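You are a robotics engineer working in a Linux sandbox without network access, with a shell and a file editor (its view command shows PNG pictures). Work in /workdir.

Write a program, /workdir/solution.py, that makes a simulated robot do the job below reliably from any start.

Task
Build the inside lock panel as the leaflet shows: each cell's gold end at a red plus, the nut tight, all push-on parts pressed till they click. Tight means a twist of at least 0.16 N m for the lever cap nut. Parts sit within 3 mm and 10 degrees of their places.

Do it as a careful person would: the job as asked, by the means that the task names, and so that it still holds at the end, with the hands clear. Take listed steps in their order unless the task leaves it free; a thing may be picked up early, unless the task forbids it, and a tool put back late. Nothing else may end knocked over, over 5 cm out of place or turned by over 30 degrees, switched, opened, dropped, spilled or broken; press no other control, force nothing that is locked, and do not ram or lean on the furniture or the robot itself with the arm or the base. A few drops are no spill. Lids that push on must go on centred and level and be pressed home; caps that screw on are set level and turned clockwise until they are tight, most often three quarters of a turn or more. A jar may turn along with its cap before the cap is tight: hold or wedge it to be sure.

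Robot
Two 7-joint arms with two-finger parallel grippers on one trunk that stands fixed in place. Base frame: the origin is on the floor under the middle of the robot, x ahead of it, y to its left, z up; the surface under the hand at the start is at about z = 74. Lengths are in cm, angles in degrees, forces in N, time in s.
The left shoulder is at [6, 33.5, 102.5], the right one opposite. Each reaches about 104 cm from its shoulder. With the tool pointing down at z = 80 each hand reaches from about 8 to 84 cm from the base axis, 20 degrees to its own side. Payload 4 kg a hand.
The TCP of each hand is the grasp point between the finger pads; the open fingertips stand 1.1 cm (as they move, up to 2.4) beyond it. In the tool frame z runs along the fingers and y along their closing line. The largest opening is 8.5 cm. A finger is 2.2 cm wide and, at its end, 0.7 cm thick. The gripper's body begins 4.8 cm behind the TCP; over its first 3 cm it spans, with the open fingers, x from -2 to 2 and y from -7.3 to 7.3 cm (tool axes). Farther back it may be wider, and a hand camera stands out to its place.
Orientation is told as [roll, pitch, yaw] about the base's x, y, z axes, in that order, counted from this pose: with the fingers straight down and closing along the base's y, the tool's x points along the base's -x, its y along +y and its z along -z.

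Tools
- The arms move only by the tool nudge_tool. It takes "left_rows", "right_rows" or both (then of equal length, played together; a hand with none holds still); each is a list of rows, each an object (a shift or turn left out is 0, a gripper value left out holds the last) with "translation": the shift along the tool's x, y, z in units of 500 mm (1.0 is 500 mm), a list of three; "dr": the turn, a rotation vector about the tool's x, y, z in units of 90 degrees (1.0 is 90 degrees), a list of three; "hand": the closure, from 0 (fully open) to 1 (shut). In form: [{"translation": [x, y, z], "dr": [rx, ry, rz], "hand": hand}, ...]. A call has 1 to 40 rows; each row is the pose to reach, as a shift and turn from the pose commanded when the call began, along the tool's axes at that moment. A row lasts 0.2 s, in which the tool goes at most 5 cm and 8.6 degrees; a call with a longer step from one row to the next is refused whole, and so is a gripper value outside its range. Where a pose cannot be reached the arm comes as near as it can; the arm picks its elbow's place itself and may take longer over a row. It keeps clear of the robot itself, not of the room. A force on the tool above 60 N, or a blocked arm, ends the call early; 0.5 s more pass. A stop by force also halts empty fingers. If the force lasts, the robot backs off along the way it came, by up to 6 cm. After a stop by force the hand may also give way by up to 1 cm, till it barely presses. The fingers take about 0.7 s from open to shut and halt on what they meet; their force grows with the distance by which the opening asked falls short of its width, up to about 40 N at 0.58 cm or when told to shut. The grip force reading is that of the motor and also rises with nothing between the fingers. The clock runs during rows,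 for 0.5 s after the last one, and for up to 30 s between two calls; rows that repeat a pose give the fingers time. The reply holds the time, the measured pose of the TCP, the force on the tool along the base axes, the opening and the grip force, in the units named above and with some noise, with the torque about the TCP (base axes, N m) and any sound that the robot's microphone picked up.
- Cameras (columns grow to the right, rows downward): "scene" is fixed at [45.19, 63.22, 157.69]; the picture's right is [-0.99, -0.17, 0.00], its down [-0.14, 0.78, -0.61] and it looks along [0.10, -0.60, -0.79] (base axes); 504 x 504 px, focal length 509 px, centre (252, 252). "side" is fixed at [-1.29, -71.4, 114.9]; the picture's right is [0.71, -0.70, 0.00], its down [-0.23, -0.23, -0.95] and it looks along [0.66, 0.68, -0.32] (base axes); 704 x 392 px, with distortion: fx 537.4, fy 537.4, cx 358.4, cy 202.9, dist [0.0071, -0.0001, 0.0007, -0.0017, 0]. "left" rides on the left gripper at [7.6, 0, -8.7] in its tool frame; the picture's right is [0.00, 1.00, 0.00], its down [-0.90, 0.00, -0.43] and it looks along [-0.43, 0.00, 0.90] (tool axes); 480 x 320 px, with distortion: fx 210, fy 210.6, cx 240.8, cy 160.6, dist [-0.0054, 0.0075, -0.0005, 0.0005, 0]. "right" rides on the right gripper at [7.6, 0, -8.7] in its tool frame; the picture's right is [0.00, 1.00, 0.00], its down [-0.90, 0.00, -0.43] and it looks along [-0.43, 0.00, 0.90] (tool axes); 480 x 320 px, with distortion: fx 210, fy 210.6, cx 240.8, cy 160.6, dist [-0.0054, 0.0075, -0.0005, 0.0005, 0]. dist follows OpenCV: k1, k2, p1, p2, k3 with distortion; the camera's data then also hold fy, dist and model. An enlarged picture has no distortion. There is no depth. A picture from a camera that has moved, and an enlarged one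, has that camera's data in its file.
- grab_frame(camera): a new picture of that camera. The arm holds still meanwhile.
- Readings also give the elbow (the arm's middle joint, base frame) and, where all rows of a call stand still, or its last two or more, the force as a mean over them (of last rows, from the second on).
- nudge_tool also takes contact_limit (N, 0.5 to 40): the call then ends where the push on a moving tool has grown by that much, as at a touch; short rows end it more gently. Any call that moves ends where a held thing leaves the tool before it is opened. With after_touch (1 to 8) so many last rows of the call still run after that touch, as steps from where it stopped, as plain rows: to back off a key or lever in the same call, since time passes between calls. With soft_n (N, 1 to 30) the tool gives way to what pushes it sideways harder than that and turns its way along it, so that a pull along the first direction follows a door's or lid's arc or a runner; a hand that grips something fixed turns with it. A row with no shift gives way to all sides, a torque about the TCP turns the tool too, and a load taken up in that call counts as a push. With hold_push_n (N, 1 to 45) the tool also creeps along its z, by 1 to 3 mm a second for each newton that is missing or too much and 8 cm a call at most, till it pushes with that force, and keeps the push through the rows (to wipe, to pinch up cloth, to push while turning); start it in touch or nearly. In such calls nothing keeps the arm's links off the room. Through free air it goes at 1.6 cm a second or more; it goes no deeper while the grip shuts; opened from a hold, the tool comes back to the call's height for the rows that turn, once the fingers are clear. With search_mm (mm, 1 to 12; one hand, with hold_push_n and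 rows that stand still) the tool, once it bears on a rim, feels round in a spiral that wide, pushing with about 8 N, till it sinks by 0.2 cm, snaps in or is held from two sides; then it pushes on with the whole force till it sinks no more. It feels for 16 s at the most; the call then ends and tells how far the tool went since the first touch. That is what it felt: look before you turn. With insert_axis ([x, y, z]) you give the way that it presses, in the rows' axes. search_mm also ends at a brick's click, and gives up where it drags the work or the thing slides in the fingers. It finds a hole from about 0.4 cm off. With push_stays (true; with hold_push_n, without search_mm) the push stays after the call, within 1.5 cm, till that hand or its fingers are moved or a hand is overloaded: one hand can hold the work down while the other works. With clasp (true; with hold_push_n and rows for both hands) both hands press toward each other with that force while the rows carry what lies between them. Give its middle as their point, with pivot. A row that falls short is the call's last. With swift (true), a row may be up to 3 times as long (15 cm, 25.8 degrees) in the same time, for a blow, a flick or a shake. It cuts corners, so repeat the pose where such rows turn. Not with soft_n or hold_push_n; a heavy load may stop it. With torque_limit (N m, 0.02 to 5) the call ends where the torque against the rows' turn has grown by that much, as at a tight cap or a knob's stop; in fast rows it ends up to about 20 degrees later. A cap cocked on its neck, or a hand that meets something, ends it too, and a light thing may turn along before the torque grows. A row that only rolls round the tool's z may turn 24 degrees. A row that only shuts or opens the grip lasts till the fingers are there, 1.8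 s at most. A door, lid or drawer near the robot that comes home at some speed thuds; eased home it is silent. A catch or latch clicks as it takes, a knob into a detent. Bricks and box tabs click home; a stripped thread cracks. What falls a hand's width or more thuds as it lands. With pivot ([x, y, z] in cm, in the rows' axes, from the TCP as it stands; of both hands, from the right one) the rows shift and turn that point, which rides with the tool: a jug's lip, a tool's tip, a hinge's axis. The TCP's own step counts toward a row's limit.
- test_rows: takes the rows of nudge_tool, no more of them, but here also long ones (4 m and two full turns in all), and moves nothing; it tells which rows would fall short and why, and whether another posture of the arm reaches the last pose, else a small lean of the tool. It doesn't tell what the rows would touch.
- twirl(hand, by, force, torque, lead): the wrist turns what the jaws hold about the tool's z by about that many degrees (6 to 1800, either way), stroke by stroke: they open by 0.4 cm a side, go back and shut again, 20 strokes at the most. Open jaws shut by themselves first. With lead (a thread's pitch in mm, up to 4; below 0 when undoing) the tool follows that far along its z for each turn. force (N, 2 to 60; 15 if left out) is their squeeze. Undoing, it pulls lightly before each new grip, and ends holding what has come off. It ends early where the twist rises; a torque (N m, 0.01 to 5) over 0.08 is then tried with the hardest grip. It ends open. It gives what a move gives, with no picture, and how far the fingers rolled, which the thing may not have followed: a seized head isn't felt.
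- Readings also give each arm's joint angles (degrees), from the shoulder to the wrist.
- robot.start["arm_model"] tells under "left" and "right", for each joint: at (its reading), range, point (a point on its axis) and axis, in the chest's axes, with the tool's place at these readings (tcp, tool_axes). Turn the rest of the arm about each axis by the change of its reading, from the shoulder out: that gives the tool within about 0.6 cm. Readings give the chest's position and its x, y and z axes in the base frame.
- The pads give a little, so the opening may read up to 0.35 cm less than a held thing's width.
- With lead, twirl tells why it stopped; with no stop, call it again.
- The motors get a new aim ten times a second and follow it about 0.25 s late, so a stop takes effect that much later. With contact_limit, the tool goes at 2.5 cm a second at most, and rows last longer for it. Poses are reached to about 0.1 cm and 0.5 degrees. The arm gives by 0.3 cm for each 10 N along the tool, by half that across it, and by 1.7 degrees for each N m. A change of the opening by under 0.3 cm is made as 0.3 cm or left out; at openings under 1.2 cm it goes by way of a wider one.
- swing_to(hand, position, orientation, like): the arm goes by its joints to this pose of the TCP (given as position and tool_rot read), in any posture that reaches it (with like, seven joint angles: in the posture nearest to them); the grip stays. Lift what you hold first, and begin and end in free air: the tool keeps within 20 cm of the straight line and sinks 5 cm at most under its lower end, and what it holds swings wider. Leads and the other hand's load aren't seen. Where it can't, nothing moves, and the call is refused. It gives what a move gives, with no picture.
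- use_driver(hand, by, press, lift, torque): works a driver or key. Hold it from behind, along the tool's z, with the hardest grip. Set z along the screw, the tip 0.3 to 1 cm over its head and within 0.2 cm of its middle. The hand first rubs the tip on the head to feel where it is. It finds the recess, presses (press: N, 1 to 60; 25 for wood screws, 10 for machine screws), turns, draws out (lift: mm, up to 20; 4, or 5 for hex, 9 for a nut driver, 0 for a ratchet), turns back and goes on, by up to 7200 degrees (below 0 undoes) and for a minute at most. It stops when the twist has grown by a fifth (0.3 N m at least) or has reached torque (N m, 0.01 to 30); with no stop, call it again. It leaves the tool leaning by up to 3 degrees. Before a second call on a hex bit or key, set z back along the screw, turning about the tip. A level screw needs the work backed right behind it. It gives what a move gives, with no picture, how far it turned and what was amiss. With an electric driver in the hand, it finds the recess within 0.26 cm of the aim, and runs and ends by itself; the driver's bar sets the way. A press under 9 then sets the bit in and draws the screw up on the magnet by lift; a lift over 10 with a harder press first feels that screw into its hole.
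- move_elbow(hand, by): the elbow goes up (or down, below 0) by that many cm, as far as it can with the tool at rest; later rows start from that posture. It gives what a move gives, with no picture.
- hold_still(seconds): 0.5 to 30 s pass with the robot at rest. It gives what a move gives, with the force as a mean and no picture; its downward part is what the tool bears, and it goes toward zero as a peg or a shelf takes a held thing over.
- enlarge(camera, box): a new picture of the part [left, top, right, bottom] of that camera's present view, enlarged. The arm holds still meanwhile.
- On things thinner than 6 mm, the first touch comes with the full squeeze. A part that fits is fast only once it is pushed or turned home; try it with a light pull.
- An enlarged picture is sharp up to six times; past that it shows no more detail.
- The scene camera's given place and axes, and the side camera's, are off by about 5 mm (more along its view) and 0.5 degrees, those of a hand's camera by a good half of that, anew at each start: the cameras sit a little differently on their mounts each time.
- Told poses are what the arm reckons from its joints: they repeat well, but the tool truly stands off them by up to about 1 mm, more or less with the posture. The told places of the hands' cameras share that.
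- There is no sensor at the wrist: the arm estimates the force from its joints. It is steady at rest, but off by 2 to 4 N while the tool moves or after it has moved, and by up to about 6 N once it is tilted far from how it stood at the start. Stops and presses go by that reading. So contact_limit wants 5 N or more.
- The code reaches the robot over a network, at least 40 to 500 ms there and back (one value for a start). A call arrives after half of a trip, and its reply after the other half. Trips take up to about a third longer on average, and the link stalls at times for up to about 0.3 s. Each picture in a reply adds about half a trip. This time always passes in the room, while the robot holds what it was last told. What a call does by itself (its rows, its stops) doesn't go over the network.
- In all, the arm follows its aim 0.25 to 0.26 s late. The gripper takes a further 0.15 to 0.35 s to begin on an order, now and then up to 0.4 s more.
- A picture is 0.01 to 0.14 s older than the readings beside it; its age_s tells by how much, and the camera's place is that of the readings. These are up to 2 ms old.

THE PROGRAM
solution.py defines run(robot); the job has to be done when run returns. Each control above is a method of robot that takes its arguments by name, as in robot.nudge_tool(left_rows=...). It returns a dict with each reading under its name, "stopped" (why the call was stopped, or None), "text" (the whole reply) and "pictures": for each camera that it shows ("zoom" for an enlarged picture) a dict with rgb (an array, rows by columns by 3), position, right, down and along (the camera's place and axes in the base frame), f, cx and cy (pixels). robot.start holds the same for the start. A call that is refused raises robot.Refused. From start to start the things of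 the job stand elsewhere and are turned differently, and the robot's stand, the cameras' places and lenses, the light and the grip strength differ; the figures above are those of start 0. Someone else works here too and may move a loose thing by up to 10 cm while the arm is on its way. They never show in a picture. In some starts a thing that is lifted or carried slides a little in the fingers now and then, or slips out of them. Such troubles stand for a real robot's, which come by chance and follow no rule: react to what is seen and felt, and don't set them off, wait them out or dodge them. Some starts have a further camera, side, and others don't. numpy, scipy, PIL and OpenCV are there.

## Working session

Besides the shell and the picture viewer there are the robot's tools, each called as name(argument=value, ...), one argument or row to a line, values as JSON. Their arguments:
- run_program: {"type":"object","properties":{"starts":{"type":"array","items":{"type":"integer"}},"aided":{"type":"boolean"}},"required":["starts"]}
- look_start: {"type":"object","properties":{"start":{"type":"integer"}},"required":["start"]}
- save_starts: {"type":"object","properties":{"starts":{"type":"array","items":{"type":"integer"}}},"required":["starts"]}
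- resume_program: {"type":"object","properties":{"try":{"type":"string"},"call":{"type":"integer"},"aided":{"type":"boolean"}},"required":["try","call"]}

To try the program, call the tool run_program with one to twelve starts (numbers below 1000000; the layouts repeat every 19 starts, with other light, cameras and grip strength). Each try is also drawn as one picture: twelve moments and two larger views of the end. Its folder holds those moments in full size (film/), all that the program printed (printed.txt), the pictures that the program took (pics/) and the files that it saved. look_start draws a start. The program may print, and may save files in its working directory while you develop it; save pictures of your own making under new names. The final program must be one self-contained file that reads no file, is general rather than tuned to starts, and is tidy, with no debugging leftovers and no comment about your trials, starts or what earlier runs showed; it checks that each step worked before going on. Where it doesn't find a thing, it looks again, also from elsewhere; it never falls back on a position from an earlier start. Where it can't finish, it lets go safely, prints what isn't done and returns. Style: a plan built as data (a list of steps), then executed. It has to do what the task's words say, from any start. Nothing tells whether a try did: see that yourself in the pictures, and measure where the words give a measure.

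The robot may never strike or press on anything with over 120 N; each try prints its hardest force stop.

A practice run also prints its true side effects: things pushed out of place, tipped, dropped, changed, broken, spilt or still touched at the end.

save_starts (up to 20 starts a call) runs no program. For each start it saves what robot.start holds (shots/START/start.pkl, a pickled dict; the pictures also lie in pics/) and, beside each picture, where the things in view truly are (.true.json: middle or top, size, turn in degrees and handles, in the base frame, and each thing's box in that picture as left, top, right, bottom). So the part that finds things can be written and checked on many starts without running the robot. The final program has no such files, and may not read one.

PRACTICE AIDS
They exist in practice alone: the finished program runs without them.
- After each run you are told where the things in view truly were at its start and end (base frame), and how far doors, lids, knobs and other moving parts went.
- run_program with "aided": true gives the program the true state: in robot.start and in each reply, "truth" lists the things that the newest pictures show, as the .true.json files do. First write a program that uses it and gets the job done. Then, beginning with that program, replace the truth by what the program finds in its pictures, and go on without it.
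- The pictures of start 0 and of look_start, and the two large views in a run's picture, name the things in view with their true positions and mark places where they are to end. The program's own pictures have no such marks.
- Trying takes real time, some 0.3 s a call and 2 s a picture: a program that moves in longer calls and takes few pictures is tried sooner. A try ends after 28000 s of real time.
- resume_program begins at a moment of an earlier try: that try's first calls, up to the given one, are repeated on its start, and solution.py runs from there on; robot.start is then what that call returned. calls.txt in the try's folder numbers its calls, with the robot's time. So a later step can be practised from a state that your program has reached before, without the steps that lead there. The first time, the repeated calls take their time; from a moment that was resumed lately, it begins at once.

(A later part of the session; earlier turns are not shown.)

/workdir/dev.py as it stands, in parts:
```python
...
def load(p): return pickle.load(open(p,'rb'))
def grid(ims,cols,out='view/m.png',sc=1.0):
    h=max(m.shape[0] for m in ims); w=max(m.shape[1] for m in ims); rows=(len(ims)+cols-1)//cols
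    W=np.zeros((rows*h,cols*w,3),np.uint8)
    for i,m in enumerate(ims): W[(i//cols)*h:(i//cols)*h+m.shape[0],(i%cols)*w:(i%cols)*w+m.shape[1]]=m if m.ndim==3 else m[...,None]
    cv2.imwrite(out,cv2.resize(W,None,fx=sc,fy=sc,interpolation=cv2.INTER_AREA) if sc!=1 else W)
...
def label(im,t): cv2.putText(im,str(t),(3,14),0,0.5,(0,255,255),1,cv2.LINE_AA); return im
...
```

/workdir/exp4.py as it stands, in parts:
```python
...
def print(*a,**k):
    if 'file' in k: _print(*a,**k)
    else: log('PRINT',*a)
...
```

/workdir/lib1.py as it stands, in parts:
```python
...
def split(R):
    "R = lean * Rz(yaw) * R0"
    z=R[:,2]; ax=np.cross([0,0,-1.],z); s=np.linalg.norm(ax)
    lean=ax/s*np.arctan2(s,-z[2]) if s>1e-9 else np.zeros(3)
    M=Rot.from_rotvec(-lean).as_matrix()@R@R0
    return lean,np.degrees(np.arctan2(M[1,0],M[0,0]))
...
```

run_program(
  starts=[166,167,168,169,170,171,172,173,174,175],
)

```text
start 166: the program ran to its end; ended at 1380 s after 757 calls; force stops 0; side effects: none; picture: runs/052_start166/film.png
truly, at the start (base frame, cm): large trim ring middle [41.1, -6.3, 74.4], turned 119.0 degrees; medium trim ring middle [47.6, 31.5, 74.4], turned -116.0 degrees; small trim ring middle [54.1, 15.3, 74.4], turned 75.0 degrees; paddle lever middle [63.2, 9.2, 75.2], turned -166.0 degrees; battery cell middle [41.5, -19.6, 74.7], turned 30.0 degrees; battery cell middle [37.7, -33.0, 75.3], turned -81.0 degrees; battery cell middle [39.9, -42.1, 75.3], turned -90.0 degrees; battery cell middle [50.9, -55.2, 74.7], turned -129.0 degrees; lever cap nut middle [53.7, 21.2, 74.7], turned 81.0 degrees; turn piece middle [41.1, 6.2, 75.0], turned -112.0 degrees; privacy button middle [66.8, -12.8, 74.8], turned -97.0 degrees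; lamp lens middle [64.4, -4.8, 74.6], turned 86.0 degrees; radio module middle [66.5, -21.2, 74.5], turned 78.0 degrees; cell bay cover middle [52.4, -43.5, 74.6], turned 167.0 degrees; cell rest middle [39.9, -39.8, 74.5], turned -90.0 degrees; inside panel shell middle [54.0, -10.0, 78.1], turned -90.0 degrees
truly, at the end (base frame, cm): large trim ring middle [54.0, -8.8, 77.9], turned 99.0 degrees; medium trim ring middle [54.0, -3.2, 77.9], turned 115.0 degrees; small trim ring middle [53.9, 1.6, 77.9], turned 15.0 degrees; paddle lever middle [49.6, -8.7, 79.5], turned -91.0 degrees; battery cell middle [54.1, -21.0, 76.6], turned 90.0 degrees; battery cell middle [54.1, -19.2, 76.6], turned -90.0 degrees; battery cell middle [54.1, -24.6, 76.6], turned 90.0 degrees; battery cell middle [54.1, -22.8, 76.6], turned -90.0 degrees; lever cap nut middle [54.0, -8.8, 81.4], turned -9.0 degrees; turn piece middle [53.9, -3.2, 79.4], turned -90.0 degrees; privacy button middle [53.9, 1.6, 79.1], turned -99.0 degrees; lamp lens middle [53.9, 5.1, 78.2], turned 106.0 degrees; radio module middle [54.0, -15.8, 76.7], turned -91.0 degrees; cell bay cover middle [54.0, -19.6, 77.9], turned -90.0 degrees; cell rest middle [39.9, -39.8, 74.5], turned -90.0 degrees
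Trouble: the medium trim ring is not where it was seen.

start 167: the program ran to its end; ended at 1459 s after 771 calls; force stops 0; side effects: none; picture: runs/052_start167/film.png
truly, at the start (base frame, cm): large trim ring middle [37.3, 3.6, 74.4], turned -137.0 degrees; medium trim ring middle [42.1, 27.2, 74.4], turned -147.0 degrees; small trim ring middle [57.9, 19.7, 74.4], turned -9.0 degrees; paddle lever middle [49.3, 38.9, 75.2], turned 145.0 degrees; battery cell middle [44.3, -24.2, 74.7], turned 72.0 degrees; battery cell middle [37.2, -29.1, 74.7], turned -177.0 degrees; battery cell middle [50.5, -43.6, 75.1], turned -83.0 degrees; battery cell middle [50.8, -51.9, 74.7], turned 95.0 degrees; lever cap nut middle [43.9, 13.4, 74.7], turned 159.0 degrees; turn piece middle [66.1, 33.0, 75.0], turned -134.0 degrees; privacy button middle [48.7, 21.8, 74.8], turned -91.0 degrees; lamp lens middle [43.8, -4.0, 74.6], turned -115.0 degrees; radio module middle [66.3, -8.8, 74.5], turned -99.0 degrees; cell bay cover middle [62.4, -31.8, 74.6], turned 103.0 degrees; inside panel shell middle [54.0, -5.0, 78.1], turned -90.0 degrees; cell rest middle [45.0, -41.1, 74.5], turned -79.0 degrees
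truly, at the end (base frame, cm): large trim ring middle [54.0, -3.8, 77.9], turned -77.0 degrees; medium trim ring middle [54.0, 1.7, 77.9], turned -58.0 degrees; small trim ring middle [54.1, 6.5, 77.9], turned -91.0 degrees; paddle lever middle [49.7, -3.8, 79.5], turned -91.0 degrees; battery cell middle [54.0, -17.8, 76.6], turned -90.0 degrees; battery cell middle [54.0, -19.6, 76.6], turned 90.0 degrees; battery cell middle [54.0, -14.2, 76.6], turned -90.0 degrees; battery cell middle [54.0, -16.0, 76.6], turned 90.0 degrees; lever cap nut middle [54.0, -3.9, 81.4], turned 99.0 degrees; turn piece middle [54.1, 1.7, 79.4], turned -90.0 degrees; privacy button middle [54.1, 6.5, 79.1], turned -171.0 degrees; lamp lens middle [54.1, 10.0, 78.2], turned -56.0 degrees; radio module middle [54.0, -10.9, 76.7], turned -89.0 degrees; cell bay cover middle [53.9, -14.7, 77.9], turned -90.0 degrees; cell rest middle [45.0, -41.1, 74.5], turned -79.0 degrees
Trouble: the large trim ring is not where it was seen.
Trouble: the left hand was stopped on its way: stopped in row 3 (left hand): the held thing left the tool; the commanded pose is now the measured one.

start 168: the program ran to its end; ended at 1603 s after 742 calls; force stops 0; side effects: none; picture: runs/052_start168/film.png
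truly, at the start (base frame, cm): large trim ring middle [51.2, 24.6, 74.4], turned -141.0 degrees; medium trim ring middle [45.6, 41.2, 74.4], turned 62.0 degrees; small trim ring middle [39.3, 2.0, 74.4], turned -17.0 degrees; paddle lever middle [61.2, 33.3, 75.2], turned 146.0 degrees; battery cell middle [38.0, -20.1, 74.7], turned 150.0 degrees; battery cell middle [53.9, -35.9, 74.7], turned 23.0 degrees; battery cell middle [36.9, -40.6, 74.7], turned -153.0 degrees; battery cell middle [49.1, -48.4, 75.0], turned -102.0 degrees; lever cap nut middle [64.1, -10.5, 74.7], turned -7.0 degrees; turn piece middle [44.7, 28.7, 75.0], turned 177.0 degrees; privacy button middle [65.7, -18.3, 74.8], turned 30.0 degrees; lamp lens middle [67.6, 11.4, 74.6], turned 44.0 degrees; radio module middle [42.8, 21.3, 74.5], turned 13.0 degrees; cell bay cover middle [64.7, -34.2, 74.6], turned 76.0 degrees; inside panel shell middle [54.0, -5.0, 78.1], turned -90.0 degrees
truly, at the end (base frame, cm): large trim ring middle [54.0, -3.7, 77.9], turned 99.0 degrees; medium trim ring middle [54.1, 1.8, 77.9], turned -38.0 degrees; small trim ring middle [54.2, 6.7, 77.9], turned 22.0 degrees; paddle lever middle [49.7, -3.6, 79.5], turned -92.0 degrees; battery cell middle [54.0, -15.9, 76.6], turned 90.0 degrees; battery cell middle [54.0, -17.7, 76.6], turned -91.0 degrees; battery cell middle [54.0, -19.5, 76.6], turned 90.0 degrees; battery cell middle [54.0, -14.1, 76.6], turned -90.0 degrees; lever cap nut middle [54.0, -3.7, 81.4], turned 115.0 degrees; turn piece middle [54.1, 1.9, 79.4], turned -90.0 degrees; privacy button middle [54.1, 6.7, 79.1], turned 168.0 degrees; lamp lens middle [54.1, 10.2, 78.2], turned -37.0 degrees; radio module middle [54.0, -10.7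, 76.7], turned -91.0 degrees; cell bay cover middle [53.9, -14.5, 77.9], turned 90.0 degrees; cell rest middle [44.8, -38.5, 74.5], turned -97.0 degrees
Trouble: the radio module is not where it was seen.

start 169: the program ran to its end; ended at 1517 s after 758 calls; force stops 0; side effects: none; picture: runs/052_start169/film.png
truly, at the start (base frame, cm): large trim ring middle [44.5, 24.9, 74.4], turned -76.0 degrees; medium trim ring middle [37.5, 30.9, 74.4], turned -154.0 degrees; small trim ring middle [39.0, 37.5, 74.4], turned -177.0 degrees; paddle lever middle [58.7, 37.5, 75.2], turned -113.0 degrees; battery cell middle [38.9, -1.7, 74.7], turned 70.0 degrees; battery cell middle [35.9, -20.4, 74.7], turned 15.0 degrees; battery cell middle [49.4, -23.6, 75.1], turned -128.0 degrees; battery cell middle [34.2, -33.2, 74.7], turned 30.0 degrees; lever cap nut middle [64.7, 26.6, 74.7], turned 100.0 degrees; turn piece middle [35.9, 14.4, 75.0], turned -123.0 degrees; privacy button middle [46.4, 10.1, 74.8], turned 8.0 degrees; lamp lens middle [67.4, -8.0, 74.6], turned -177.0 degrees; radio module middle [66.7, 16.9, 74.5], turned -98.0 degrees; cell bay cover middle [58.6, -28.8, 74.6], turned -112.0 degrees; cell rest middle [44.3, -24.4, 74.5], turned -99.0 degrees; inside panel shell middle [54.0, 10.0, 78.1], turned -90.0 degrees
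truly, at the end (base frame, cm): large trim ring middle [54.1, 11.3, 77.9], turned -177.0 degrees; medium trim ring middle [54.1, 16.9, 77.9], turned 85.0 degrees; small trim ring middle [54.1, 21.7, 77.9], turned 143.0 degrees; paddle lever middle [49.7, 11.3, 79.5], turned -91.0 degrees; battery cell middle [54.0, -1.0, 76.6], turned 90.0 degrees; battery cell middle [54.0, -4.6, 76.6], turned 90.0 degrees; battery cell middle [54.0, 0.8, 76.6], turned -90.0 degrees; battery cell middle [54.0, -2.7, 76.6], turned -90.0 degrees; lever cap nut middle [54.0, 11.3, 81.4], turned -36.0 degrees; turn piece middle [54.1, 16.9, 79.4], turned -91.0 degrees; privacy button middle [54.1, 21.7, 79.1], turned -73.0 degrees; lamp lens middle [54.1, 25.2, 78.2], turned 25.0 degrees; radio module middle [54.0, 4.3, 76.7], turned -89.0 degrees; cell bay cover middle [53.9, 0.5, 77.9], turned -90.0 degrees; cell rest middle [44.3, -24.4, 74.5], turned -99.0 degrees
Trouble: the radio module is not where it was seen.

start 170: the program ran to its end; ended at 1461 s after 785 calls; force stops 0; side effects: none; picture: runs/052_start170/film.png
truly, at the start (base frame, cm): large trim ring middle [41.1, 32.0, 74.4], turned -65.0 degrees; medium trim ring middle [29.6, 38.3, 74.4], turned -155.0 degrees; small trim ring middle [46.1, 38.6, 74.4], turned -82.0 degrees; paddle lever middle [56.4, 8.8, 75.2], turned 142.0 degrees; battery cell middle [35.0, -22.1, 74.7], turned 128.0 degrees; battery cell middle [37.1, -33.8, 75.3], turned -85.0 degrees; battery cell middle [27.6, -32.0, 74.7], turned -2.0 degrees; battery cell middle [27.1, -40.1, 74.7], turned 51.0 degrees; lever cap nut middle [33.6, 23.0, 74.7], turned -115.0 degrees; turn piece middle [32.3, 3.7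, 75.0], turned 168.0 degrees; privacy button middle [61.8, 18.7, 74.8], turned 151.0 degrees; lamp lens middle [27.6, -7.3, 74.6], turned -27.0 degrees; radio module middle [28.6, -20.3, 74.5], turned 149.0 degrees; cell bay cover middle [53.6, -39.4, 74.6], turned 45.0 degrees; inside panel shell middle [44.0, 0.0, 78.1], turned -90.0 degrees; cell rest middle [37.4, -36.1, 74.5], turned -85.0 degrees
truly, at the end (base frame, cm): large trim ring middle [44.1, 1.1, 77.9], turned -166.0 degrees; medium trim ring middle [44.1, 6.7, 77.9], turned -155.0 degrees; small trim ring middle [44.1, 11.5, 77.9], turned -162.0 degrees; paddle lever middle [39.7, 1.2, 79.5], turned -91.0 degrees; battery cell middle [44.0, -12.9, 76.6], turned -91.0 degrees; battery cell middle [44.0, -14.7, 76.6], turned 90.0 degrees; battery cell middle [44.0, -11.1, 76.6], turned 90.0 degrees; battery cell middle [44.0, -9.3, 76.6], turned -90.0 degrees; lever cap nut middle [44.0, 1.1, 81.4], turned -118.0 degrees; turn piece middle [44.1, 6.7, 79.4], turned 90.0 degrees; privacy button middle [44.1, 11.5, 79.1], turned 133.0 degrees; lamp lens middle [44.1, 15.0, 78.2], turned -48.0 degrees; radio module middle [44.0, -5.9, 76.7], turned -91.0 degrees; cell bay cover middle [43.9, -9.7, 77.9], turned 89.0 degrees; cell rest middle [37.4, -36.1, 74.5], turned -85.0 degrees

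start 171: the program ran to its end; ended at 1619 s after 779 calls; force stops 0; side effects: none; picture: runs/052_start171/film.png
truly, at the start (base frame, cm): large trim ring middle [56.0, -0.9, 74.4], turned 81.0 degrees; medium trim ring middle [49.5, 19.0, 74.4], turned 29.0 degrees; small trim ring middle [74.5, 3.7, 74.4], turned -90.0 degrees; paddle lever middle [72.3, 30.4, 75.2], turned 141.0 degrees; battery cell middle [53.7, -15.4, 74.7], turned -114.0 degrees; battery cell middle [45.1, -24.7, 74.7], turned 12.0 degrees; battery cell middle [45.8, -33.1, 74.7], turned -165.0 degrees; battery cell middle [61.5, -31.8, 74.7], turned 9.0 degrees; lever cap nut middle [52.3, 11.9, 74.7], turned 144.0 degrees; turn piece middle [58.3, 24.3, 75.0], turned -163.0 degrees; privacy button middle [61.1, 37.2, 74.8], turned 13.0 degrees; lamp lens middle [60.5, -23.4, 74.6], turned 117.0 degrees; radio module middle [77.2, -15.4, 74.5], turned 127.0 degrees; cell bay cover middle [68.0, -33.7, 74.6], turned 93.0 degrees; cell rest middle [52.5, -32.0, 74.5], turned -90.0 degrees; inside panel shell middle [64.0, 0.0, 78.1], turned -90.0 degrees
truly, at the end (base frame, cm): large trim ring middle [64.1, 1.2, 77.9], turned 1.0 degrees; medium trim ring middle [64.1, 6.8, 77.9], turned -52.0 degrees; small trim ring middle [64.2, 11.6, 77.9], turned -171.0 degrees; paddle lever middle [59.7, 1.3, 79.5], turned -91.0 degrees; battery cell middle [64.0, -9.1, 76.6], turned -90.0 degrees; battery cell middle [63.9, -12.9, 76.6], turned -90.0 degrees; battery cell middle [64.0, -11.0, 76.6], turned 89.0 degrees; battery cell middle [64.0, -14.6, 76.6], turned 90.0 degrees; lever cap nut middle [64.0, 1.2, 81.4], turned 122.0 degrees; turn piece middle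 [64.1, 6.8, 79.4], turned -90.0 degrees; privacy button middle [64.1, 11.6, 79.1], turned -87.0 degrees; lamp lens middle [64.1, 15.1, 78.2], turned 97.0 degrees; radio module middle [64.0, -5.8, 76.7], turned -89.0 degrees; cell bay cover middle [63.9, -9.6, 77.9], turned 90.0 degrees; cell rest middle [52.5, -32.0, 74.5], turned -90.0 degrees
Trouble: the cell bay cover has slipped from the fingers.

start 172: the program ran to its end; ended at 2809 s after 1327 calls; force stops 0; side effects: none; picture: runs/052_start172/film.png
truly, at the start (base frame, cm): large trim ring middle [48.0, 29.3, 74.4], turned -72.0 degrees; medium trim ring middle [50.0, 39.0, 74.4], turned 8.0 degrees; small trim ring middle [68.7, -5.2, 74.4], turned -87.0 degrees; paddle lever middle [63.6, 20.1, 75.2], turned 87.0 degrees; battery cell middle [41.4, -17.8, 74.7], turned 154.0 degrees; battery cell middle [59.0, -33.1, 74.7], turned 11.0 degrees; battery cell middle [41.0, -40.8, 75.1], turned 87.0 degrees; battery cell middle [54.1, -42.5, 74.7], turned 39.0 degrees; lever cap nut middle [81.7, 26.4, 74.7], turned -125.0 degrees; turn piece middle [43.6, 13.9, 75.0], turned -121.0 degrees; privacy button middle [49.4, -18.6, 74.8], turned -46.0 degrees; lamp lens middle [68.9, -14.4, 74.6], turned 104.0 degrees; radio module middle [71.5, 2.5, 74.5], turned -69.0 degrees; cell bay cover middle [70.0, -27.5, 74.6], turned -118.0 degrees; cell rest middle [46.1, -37.4, 74.5], turned -91.0 degrees; inside panel shell middle [59.0, -5.0, 78.1], turned -90.0 degrees
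truly, at the end (base frame, cm): large trim ring middle [59.0, -3.7, 77.9], turned -152.0 degrees; medium trim ring middle [59.1, 1.9, 77.9], turned -93.0 degrees; small trim ring middle [59.2, 6.7, 77.9], turned -27.0 degrees; paddle lever middle [54.7, -3.6, 79.5], turned -91.0 degrees; battery cell middle [59.0, -17.7, 76.6], turned -91.0 degrees; battery cell middle [59.0, -19.5, 76.6], turned 89.0 degrees; battery cell middle [59.0, -15.9, 76.6], turned 90.0 degrees; battery cell middle [59.0, -14.0, 76.6], turned -90.0 degrees; lever cap nut middle [59.0, -3.7, 81.4], turned 96.0 degrees; turn piece middle [59.1, 1.9, 79.4], turned -90.0 degrees; privacy button middle [59.1, 6.7, 79.1], turned -47.0 degrees; lamp lens middle [59.1, 10.2, 78.2], turned -176.0 degrees; radio module middle [59.0, -10.7, 76.7], turned -91.0 degrees; cell bay cover middle [58.9, -14.5, 77.9], turned -90.0 degrees; cell rest middle [46.1, -37.4, 74.5], turned -91.0 degrees
Trouble: the turn piece on its end is not where it was seen.
Trouble: the turn piece was not found.
Trouble: the turn piece was not found.
Trouble: the turn piece was not found.
Trouble: the turn piece was not found.
Trouble: the turn piece was not found.
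Trouble: the turn piece was not found.
Trouble: the turn piece was not found.

start 173: the program ran to its end; ended at 1518 s after 781 calls; force stops 0; side effects: none; picture: runs/052_start173/film.png
truly, at the start (base frame, cm): large trim ring middle [50.5, 31.2, 74.4], turned -106.0 degrees; medium trim ring middle [64.8, 17.6, 74.4], turned -98.0 degrees; small trim ring middle [58.4, 26.8, 74.4], turned 14.0 degrees; paddle lever middle [45.5, 19.1, 75.2], turned 0.0 degrees; battery cell middle [41.5, -23.0, 74.7], turned -154.0 degrees; battery cell middle [41.1, -30.8, 74.7], turned 164.0 degrees; battery cell middle [45.6, -48.8, 75.3], turned 90.0 degrees; battery cell middle [40.5, -55.4, 74.7], turned 53.0 degrees; lever cap nut middle [72.4, 6.1, 74.7], turned -136.0 degrees; turn piece middle [48.6, -24.1, 75.0], turned 19.0 degrees; privacy button middle [70.7, -12.2, 74.8], turned -51.0 degrees; lamp lens middle [46.5, -5.8, 74.6], turned 43.0 degrees; radio module middle [45.6, 6.4, 74.5], turned -128.0 degrees; cell bay cover middle [54.0, -59.0, 74.6], turned -160.0 degrees; inside panel shell middle [59.0, -10.0, 78.1], turned -90.0 degrees; cell rest middle [47.5, -42.0, 74.5], turned -90.0 degrees
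truly, at the end (base frame, cm): large trim ring middle [59.0, -8.8, 77.9], turned 175.0 degrees; medium trim ring middle [59.1, -3.2, 77.9], turned 144.0 degrees; small trim ring middle [59.1, 1.6, 77.9], turned -104.0 degrees; paddle lever middle [54.7, -8.7, 79.5], turned -92.0 degrees; battery cell middle [59.0, -22.9, 76.6], turned -90.0 degrees; battery cell middle [59.0, -21.0, 76.6], turned 90.0 degrees; battery cell middle [59.0, -24.6, 76.6], turned 90.0 degrees; battery cell middle [59.0, -19.1, 76.6], turned -90.0 degrees; lever cap nut middle [59.0, -8.8, 81.4], turned -136.0 degrees; turn piece middle [59.1, -3.2, 79.4], turned 90.0 degrees; privacy button middle [59.1, 1.6, 79.1], turned -52.0 degrees; lamp lens middle [59.1, 5.1, 78.2], turned -18.0 degrees; radio module middle [59.0, -15.8, 76.7], turned 88.0 degrees; cell bay cover middle [58.9, -19.6, 77.9], turned -90.0 degrees; cell rest middle [47.5, -42.0, 74.5], turned -90.0 degrees
Trouble: the left hand was stopped on its way: stopped in row 3 (left hand): the held thing left the tool; the commanded pose is now the measured one.
Trouble: the right hand was stopped on its way: stopped in row 7 (right hand): the held thing left the tool; the commanded pose is now the measured one.

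start 174: the program ran to its end; ended at 1705 s after 739 calls; force stops 0; side effects: none; picture: runs/052_start174/film.png
truly, at the start (base frame, cm): large trim ring middle [63.9, 35.4, 74.4], turned 91.0 degrees; medium trim ring middle [44.9, 23.8, 74.4], turned -135.0 degrees; small trim ring middle [52.4, 37.8, 74.4], turned 113.0 degrees; paddle lever middle [74.3, 42.0, 75.2], turned 65.0 degrees; battery cell middle [47.6, -7.7, 74.7], turned -32.0 degrees; battery cell middle [41.5, -14.7, 74.7], turned 119.0 degrees; battery cell middle [58.0, -33.5, 74.7], turned -80.0 degrees; battery cell middle [41.0, -31.0, 74.7], turned 27.0 degrees; lever cap nut middle [59.0, 28.1, 74.7], turned 147.0 degrees; turn piece middle [54.6, 45.7, 75.0], turned 37.0 degrees; privacy button middle [44.5, 0.6, 74.8], turned -158.0 degrees; lamp lens middle [46.9, 32.1, 74.6], turned -34.0 degrees; radio module middle [76.8, -20.3, 74.5], turned -7.0 degrees; cell bay cover middle [61.4, -24.3, 74.6], turned -90.0 degrees; cell rest middle [47.5, -27.0, 74.5], turned -90.0 degrees; inside panel shell middle [59.0, 5.0, 78.1], turned -90.0 degrees
truly, at the end (base frame, cm): large trim ring middle [59.0, 6.1, 77.9], turned -10.0 degrees; medium trim ring middle [59.0, 11.7, 77.9], turned 145.0 degrees; small trim ring middle [59.1, 16.5, 77.9], turned 11.0 degrees; paddle lever middle [54.7, 6.2, 79.5], turned -91.0 degrees; battery cell middle [59.0, -9.7, 76.6], turned 90.0 degrees; battery cell middle [59.0, -4.3, 76.6], turned -90.0 degrees; battery cell middle [59.0, -7.8, 76.6], turned -90.0 degrees; battery cell middle [59.0, -6.0, 76.6], turned 90.0 degrees; lever cap nut middle [59.0, 6.1, 81.4], turned 1.0 degrees; turn piece middle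 [59.1, 11.7, 79.4], turned 90.0 degrees; privacy button middle [59.1, 16.5, 79.1], turned 162.0 degrees; lamp lens middle [59.1, 20.0, 78.2], turned -114.0 degrees; radio module middle [59.0, -0.9, 76.7], turned -91.0 degrees; cell bay cover middle [58.9, -4.7, 77.9], turned -90.0 degrees; cell rest middle [47.5, -27.0, 74.5], turned -90.0 degrees

start 175: the program ran to its end; ended at 1620 s after 811 calls; force stops 0; side effects: none; picture: runs/052_start175/film.png
truly, at the start (base frame, cm): large trim ring middle [44.9, 35.0, 74.4], turned 54.0 degrees; medium trim ring middle [40.4, 16.1, 74.4], turned -17.0 degrees; small trim ring middle [37.8, 2.6, 74.4], turned -58.0 degrees; paddle lever middle [59.2, 28.3, 75.2], turned 1.0 degrees; battery cell middle [41.7, -17.4, 74.7], turned -55.0 degrees; battery cell middle [48.4, -31.7, 75.0], turned -87.0 degrees; battery cell middle [33.8, -40.1, 74.7], turned -178.0 degrees; battery cell middle [46.5, -44.3, 75.3], turned -107.0 degrees; lever cap nut middle [55.6, 18.2, 74.7], turned 68.0 degrees; turn piece middle [63.3, -0.3, 75.0], turned -14.0 degrees; privacy button middle [40.4, 9.8, 74.8], turned 78.0 degrees; lamp lens middle [44.6, -0.9, 74.6], turned 56.0 degrees; radio module middle [65.3, -28.1, 74.5], turned 118.0 degrees; cell bay cover middle [70.7, -40.5, 74.6], turned 121.0 degrees; cell rest middle [45.1, -40.9, 74.5], turned -78.0 degrees; inside panel shell middle [54.0, -5.0, 78.1], turned -90.0 degrees
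truly, at the end (base frame, cm): large trim ring middle [54.0, -3.9, 77.9], turned -67.0 degrees; medium trim ring middle [54.1, 1.7, 77.9], turned -125.0 degrees; small trim ring middle [54.1, 6.5, 77.9], turned -119.0 degrees; paddle lever middle [49.7, -3.8, 79.5], turned -91.0 degrees; battery cell middle [53.9, -19.7, 76.6], turned 90.0 degrees; battery cell middle [54.0, -17.9, 76.6], turned -91.0 degrees; battery cell middle [54.0, -14.3, 76.6], turned -91.0 degrees; battery cell middle [54.0, -16.1, 76.6], turned 89.0 degrees; lever cap nut middle [54.0, -3.9, 81.4], turned 6.0 degrees; turn piece middle [54.1, 1.7, 79.4], turned 90.0 degrees; privacy button middle [54.1, 6.5, 79.1], turned 77.0 degrees; lamp lens middle [54.1, 10.0, 78.2], turned 97.0 degrees; radio module middle [54.0, -10.9, 76.7], turned -90.0 degrees; cell bay cover middle [53.9, -14.7, 77.9], turned -90.0 degrees; cell rest middle [45.1, -40.9, 74.5], turned -78.0 degrees
Trouble: the right hand was stopped on its way: stopped in row 5 (right hand): the held thing left the tool; the commanded pose is now the measured one.
```

```bash
cd /workdir && cmp solution.py /tmp/sol_052.py && echo same && ./py pol.py 052 166:54:-10 167:54:-5 168:54:-5 169:54:10 170:44:0 171:64:0 172:59:-5 173:59:-10 174:59:5 175:54:-5 && cp view/m.png view/pol052.png
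cat > t172.py <<'EOF'
from dev import *
import json
run='052_start172'; fs=sorted(glob.glob(f'runs/{run}/pics/*_zoom.png'),key=lambda f:int(os.path.basename(f).split('_')[0]))
ims=[]; P=np.array([43.6,13.9,75.0])
for f in fs:
    n=int(os.path.basename(f).split('_')[0]); j=json.load(open(f[:-3]+'json'))
    d=P-j['position']; z=d@j['along']; u=j['f']*(d@j['right'])/z+j['cx']; v=j['f']*(d@j['down'])/z+j['cy']
    im=cv2.imread(f); h,w=im.shape[:2]
    if z>0 and 0<u<w and 0<v<h:
        r=int(9*j['f']/z); c=cv2.getRectSubPix(im,(2*r,2*r),(float(u),float(v))); ims.append(label(cv2.resize(c,(220,220),interpolation=cv2.INTER_AREA),f"{n} s{j['f']/z:.0f}"))
print(len(ims)); grid(ims[:64],8,out='view/t172.png')
EOF
./py t172.py
```

```text
same
61
```

View /workdir/view/pol052.png

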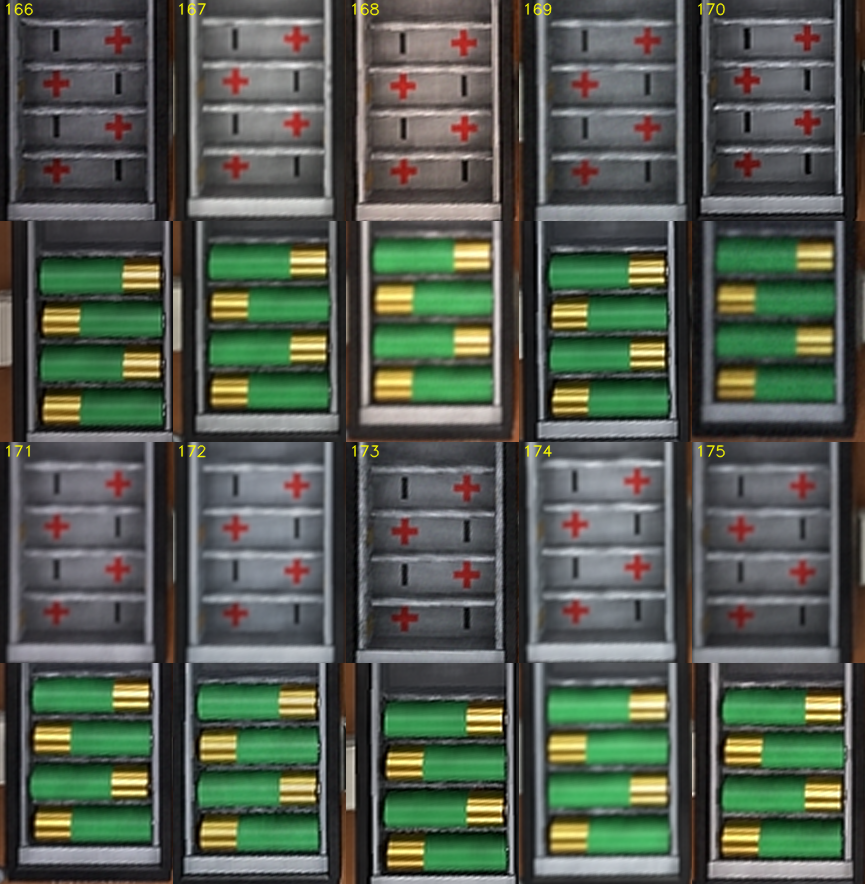

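View /workdir/view/t172.png

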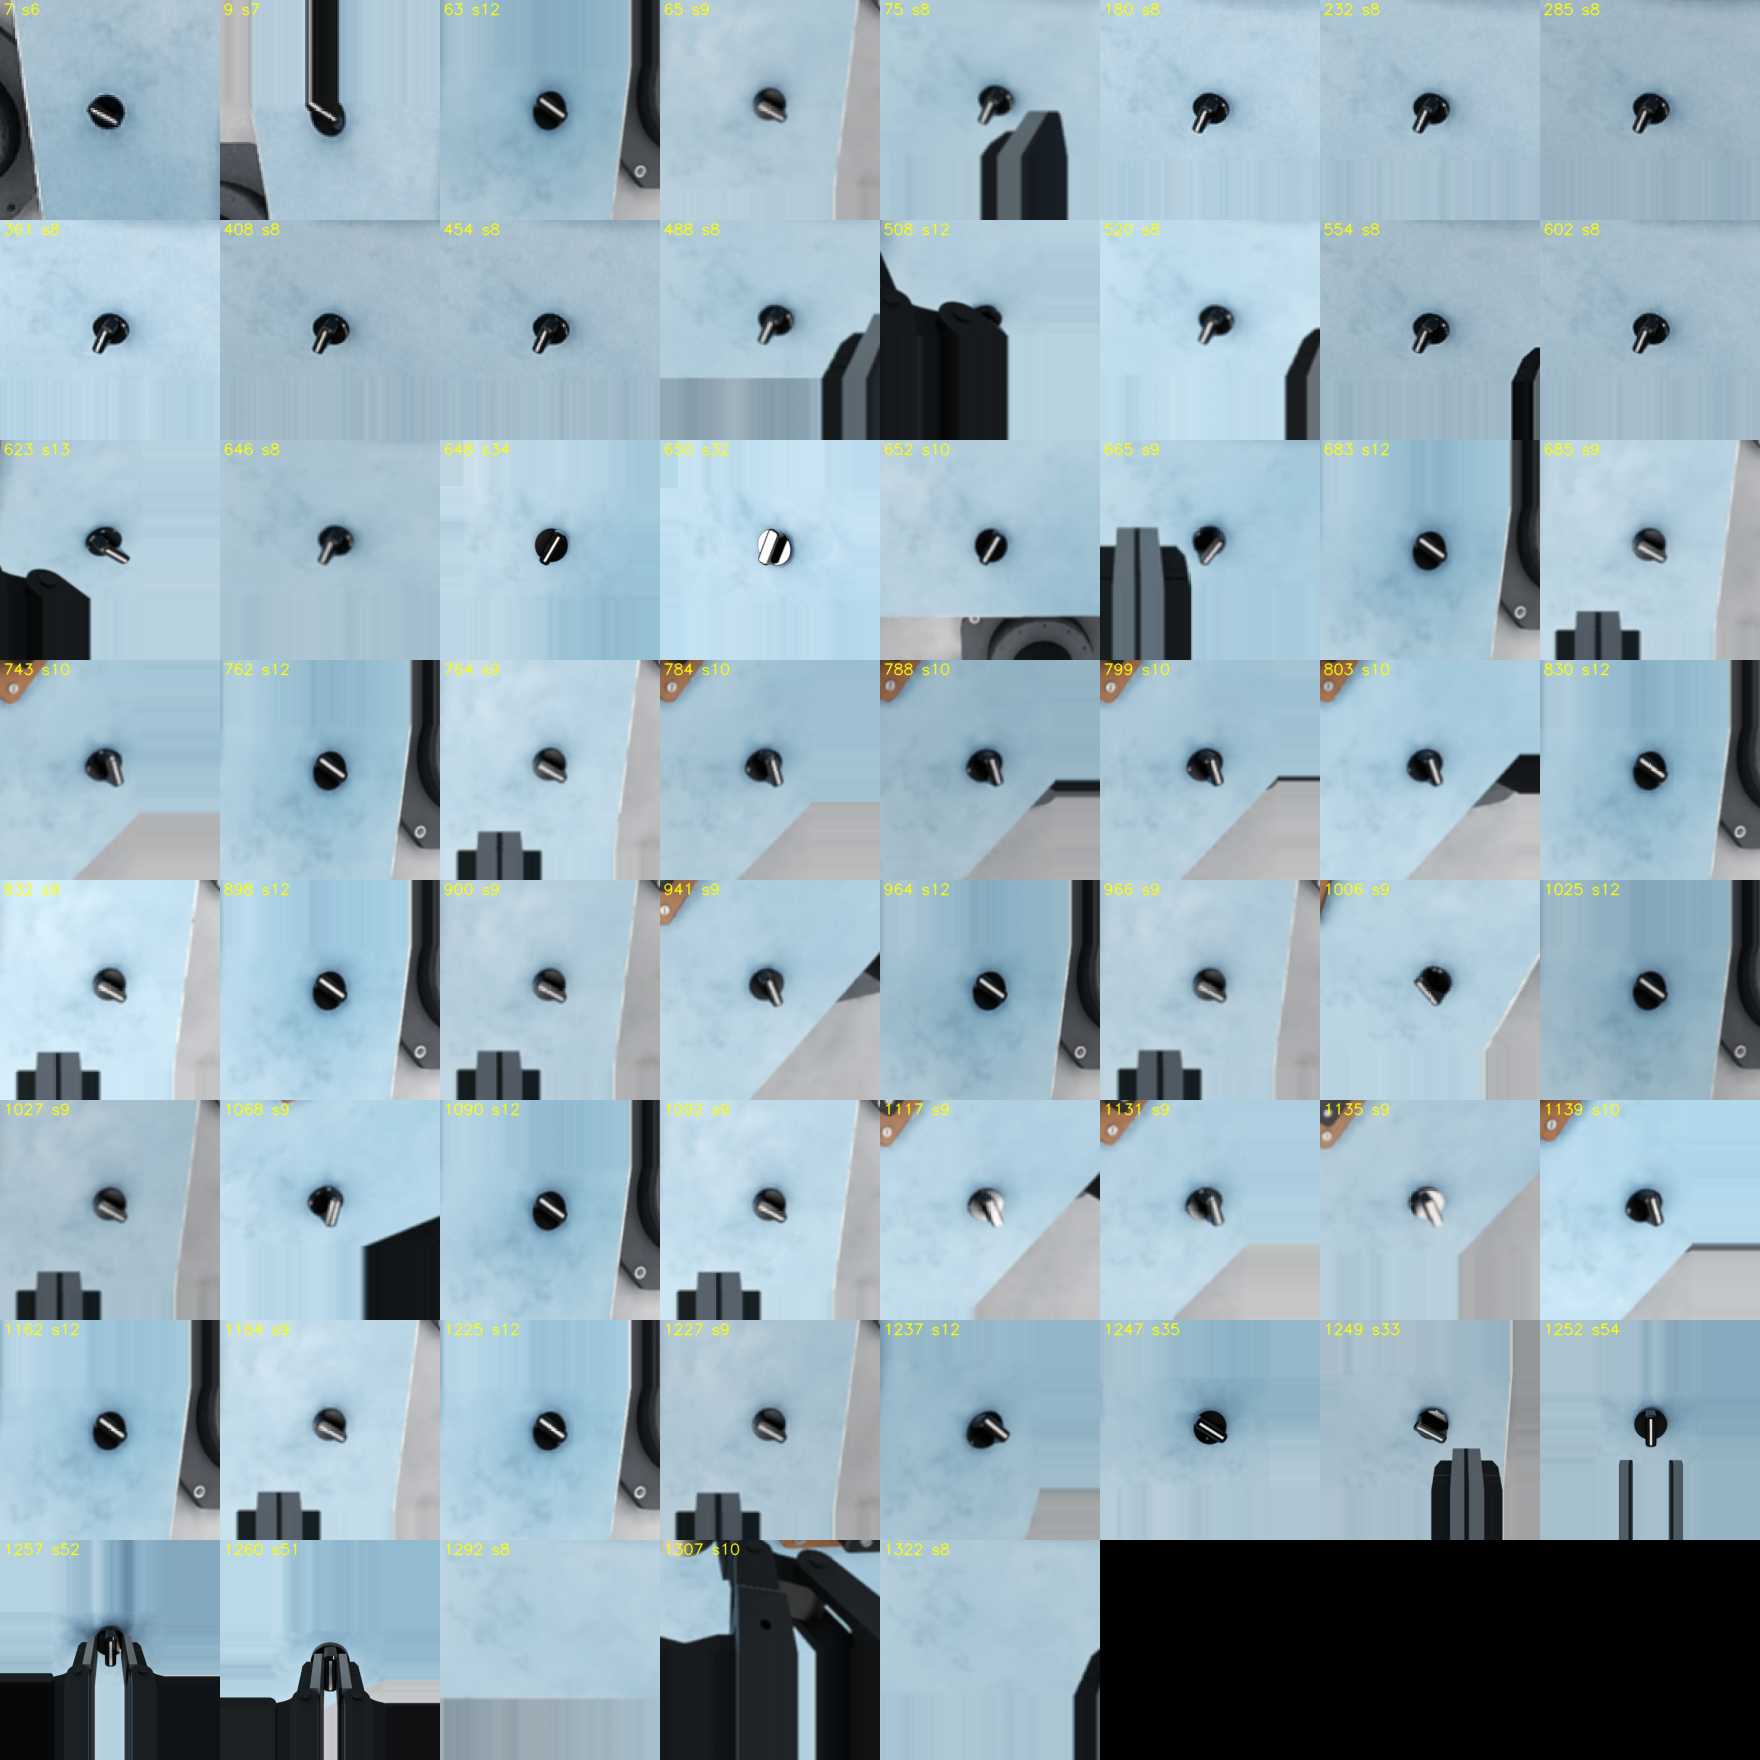

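```bash
cd /workdir; cmp solution.py /tmp/sol_052.py && echo same; wc -l solution.py src/*.py; grep -n "def \|^class " src/g_work.py
```

```text
same
  1776 solution.py
   140 src/a_geometry.py
   175 src/b_parts.py
   233 src/c_fit.py
   194 src/d_arm.py
   332 src/e_chart.py
   148 src/f_route.py
   502 src/g_work.py
    51 src/h_plan.py
  3551 total
8:def yaws_from(first):
12:class Bench:
15:    def __init__(self, robot):
22:    def travel(self, arm, goal):
30:    def cross(self, arm, goal):
44:    def nearer_arm(self, point):
47:    def hover(self, arm, target, span, yaws=None, lean=(0.0, 0.0, 0.0)):
55:    def read_polarity(self, panel, view):
63:    def find_panel(self):
81:    def calibrate(self, arm):
97:    def draw_in(self, view):
101:    def survey(self, arm):
107:    def prepare(self):
119:    def look_round(self, point):
127:    def close_look(self, arm, spot, part):
132:    def step_aside(self, arm, spot, way):
139:    def examine(self, kinds, spot):
160:    def overview(self, arm):
167:    def note_panel(self, arm):
170:    def study(self, part, arm, spot, eye, yaws=None):
189:    def find_on_panel(self, part):
195:    def find_askew(self, part):
200:    def scan(self, part):
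221:    def find_on_table(self, part):
234:class Builder(Bench):
235:    def __init__(self, robot):
239:    def confirm(self, arm, kind, T):
246:    def grasp(self, arm, hold, kind, T):
264:    def feel_load(self, arm):
268:    def inspect(self, arm):
279:    def release(self, arm, room):
283:    def set_down(self, arm, T):
294:    def align(self, arm, step):
304:    def insert(self, arm, step):
329:    def holds_fast(self, arm):
341:    def touch(self, arm, step):
351:    def press(self, arm, step):
363:    def screw(self, arm, step):
379:    def on_seat(self, step, kind, T):
386:    def fetch(self, step, kind, T, failed):
411:    def finish(self, arm, step):
422:    def let_go(self, arm, failed):
438:    def recover(self, failed):
445:    def attempt(self, step, kind, T, failed):
459:    def find(self, part):
473:    def fit(self, step):
492:    def withdraw(self):
```

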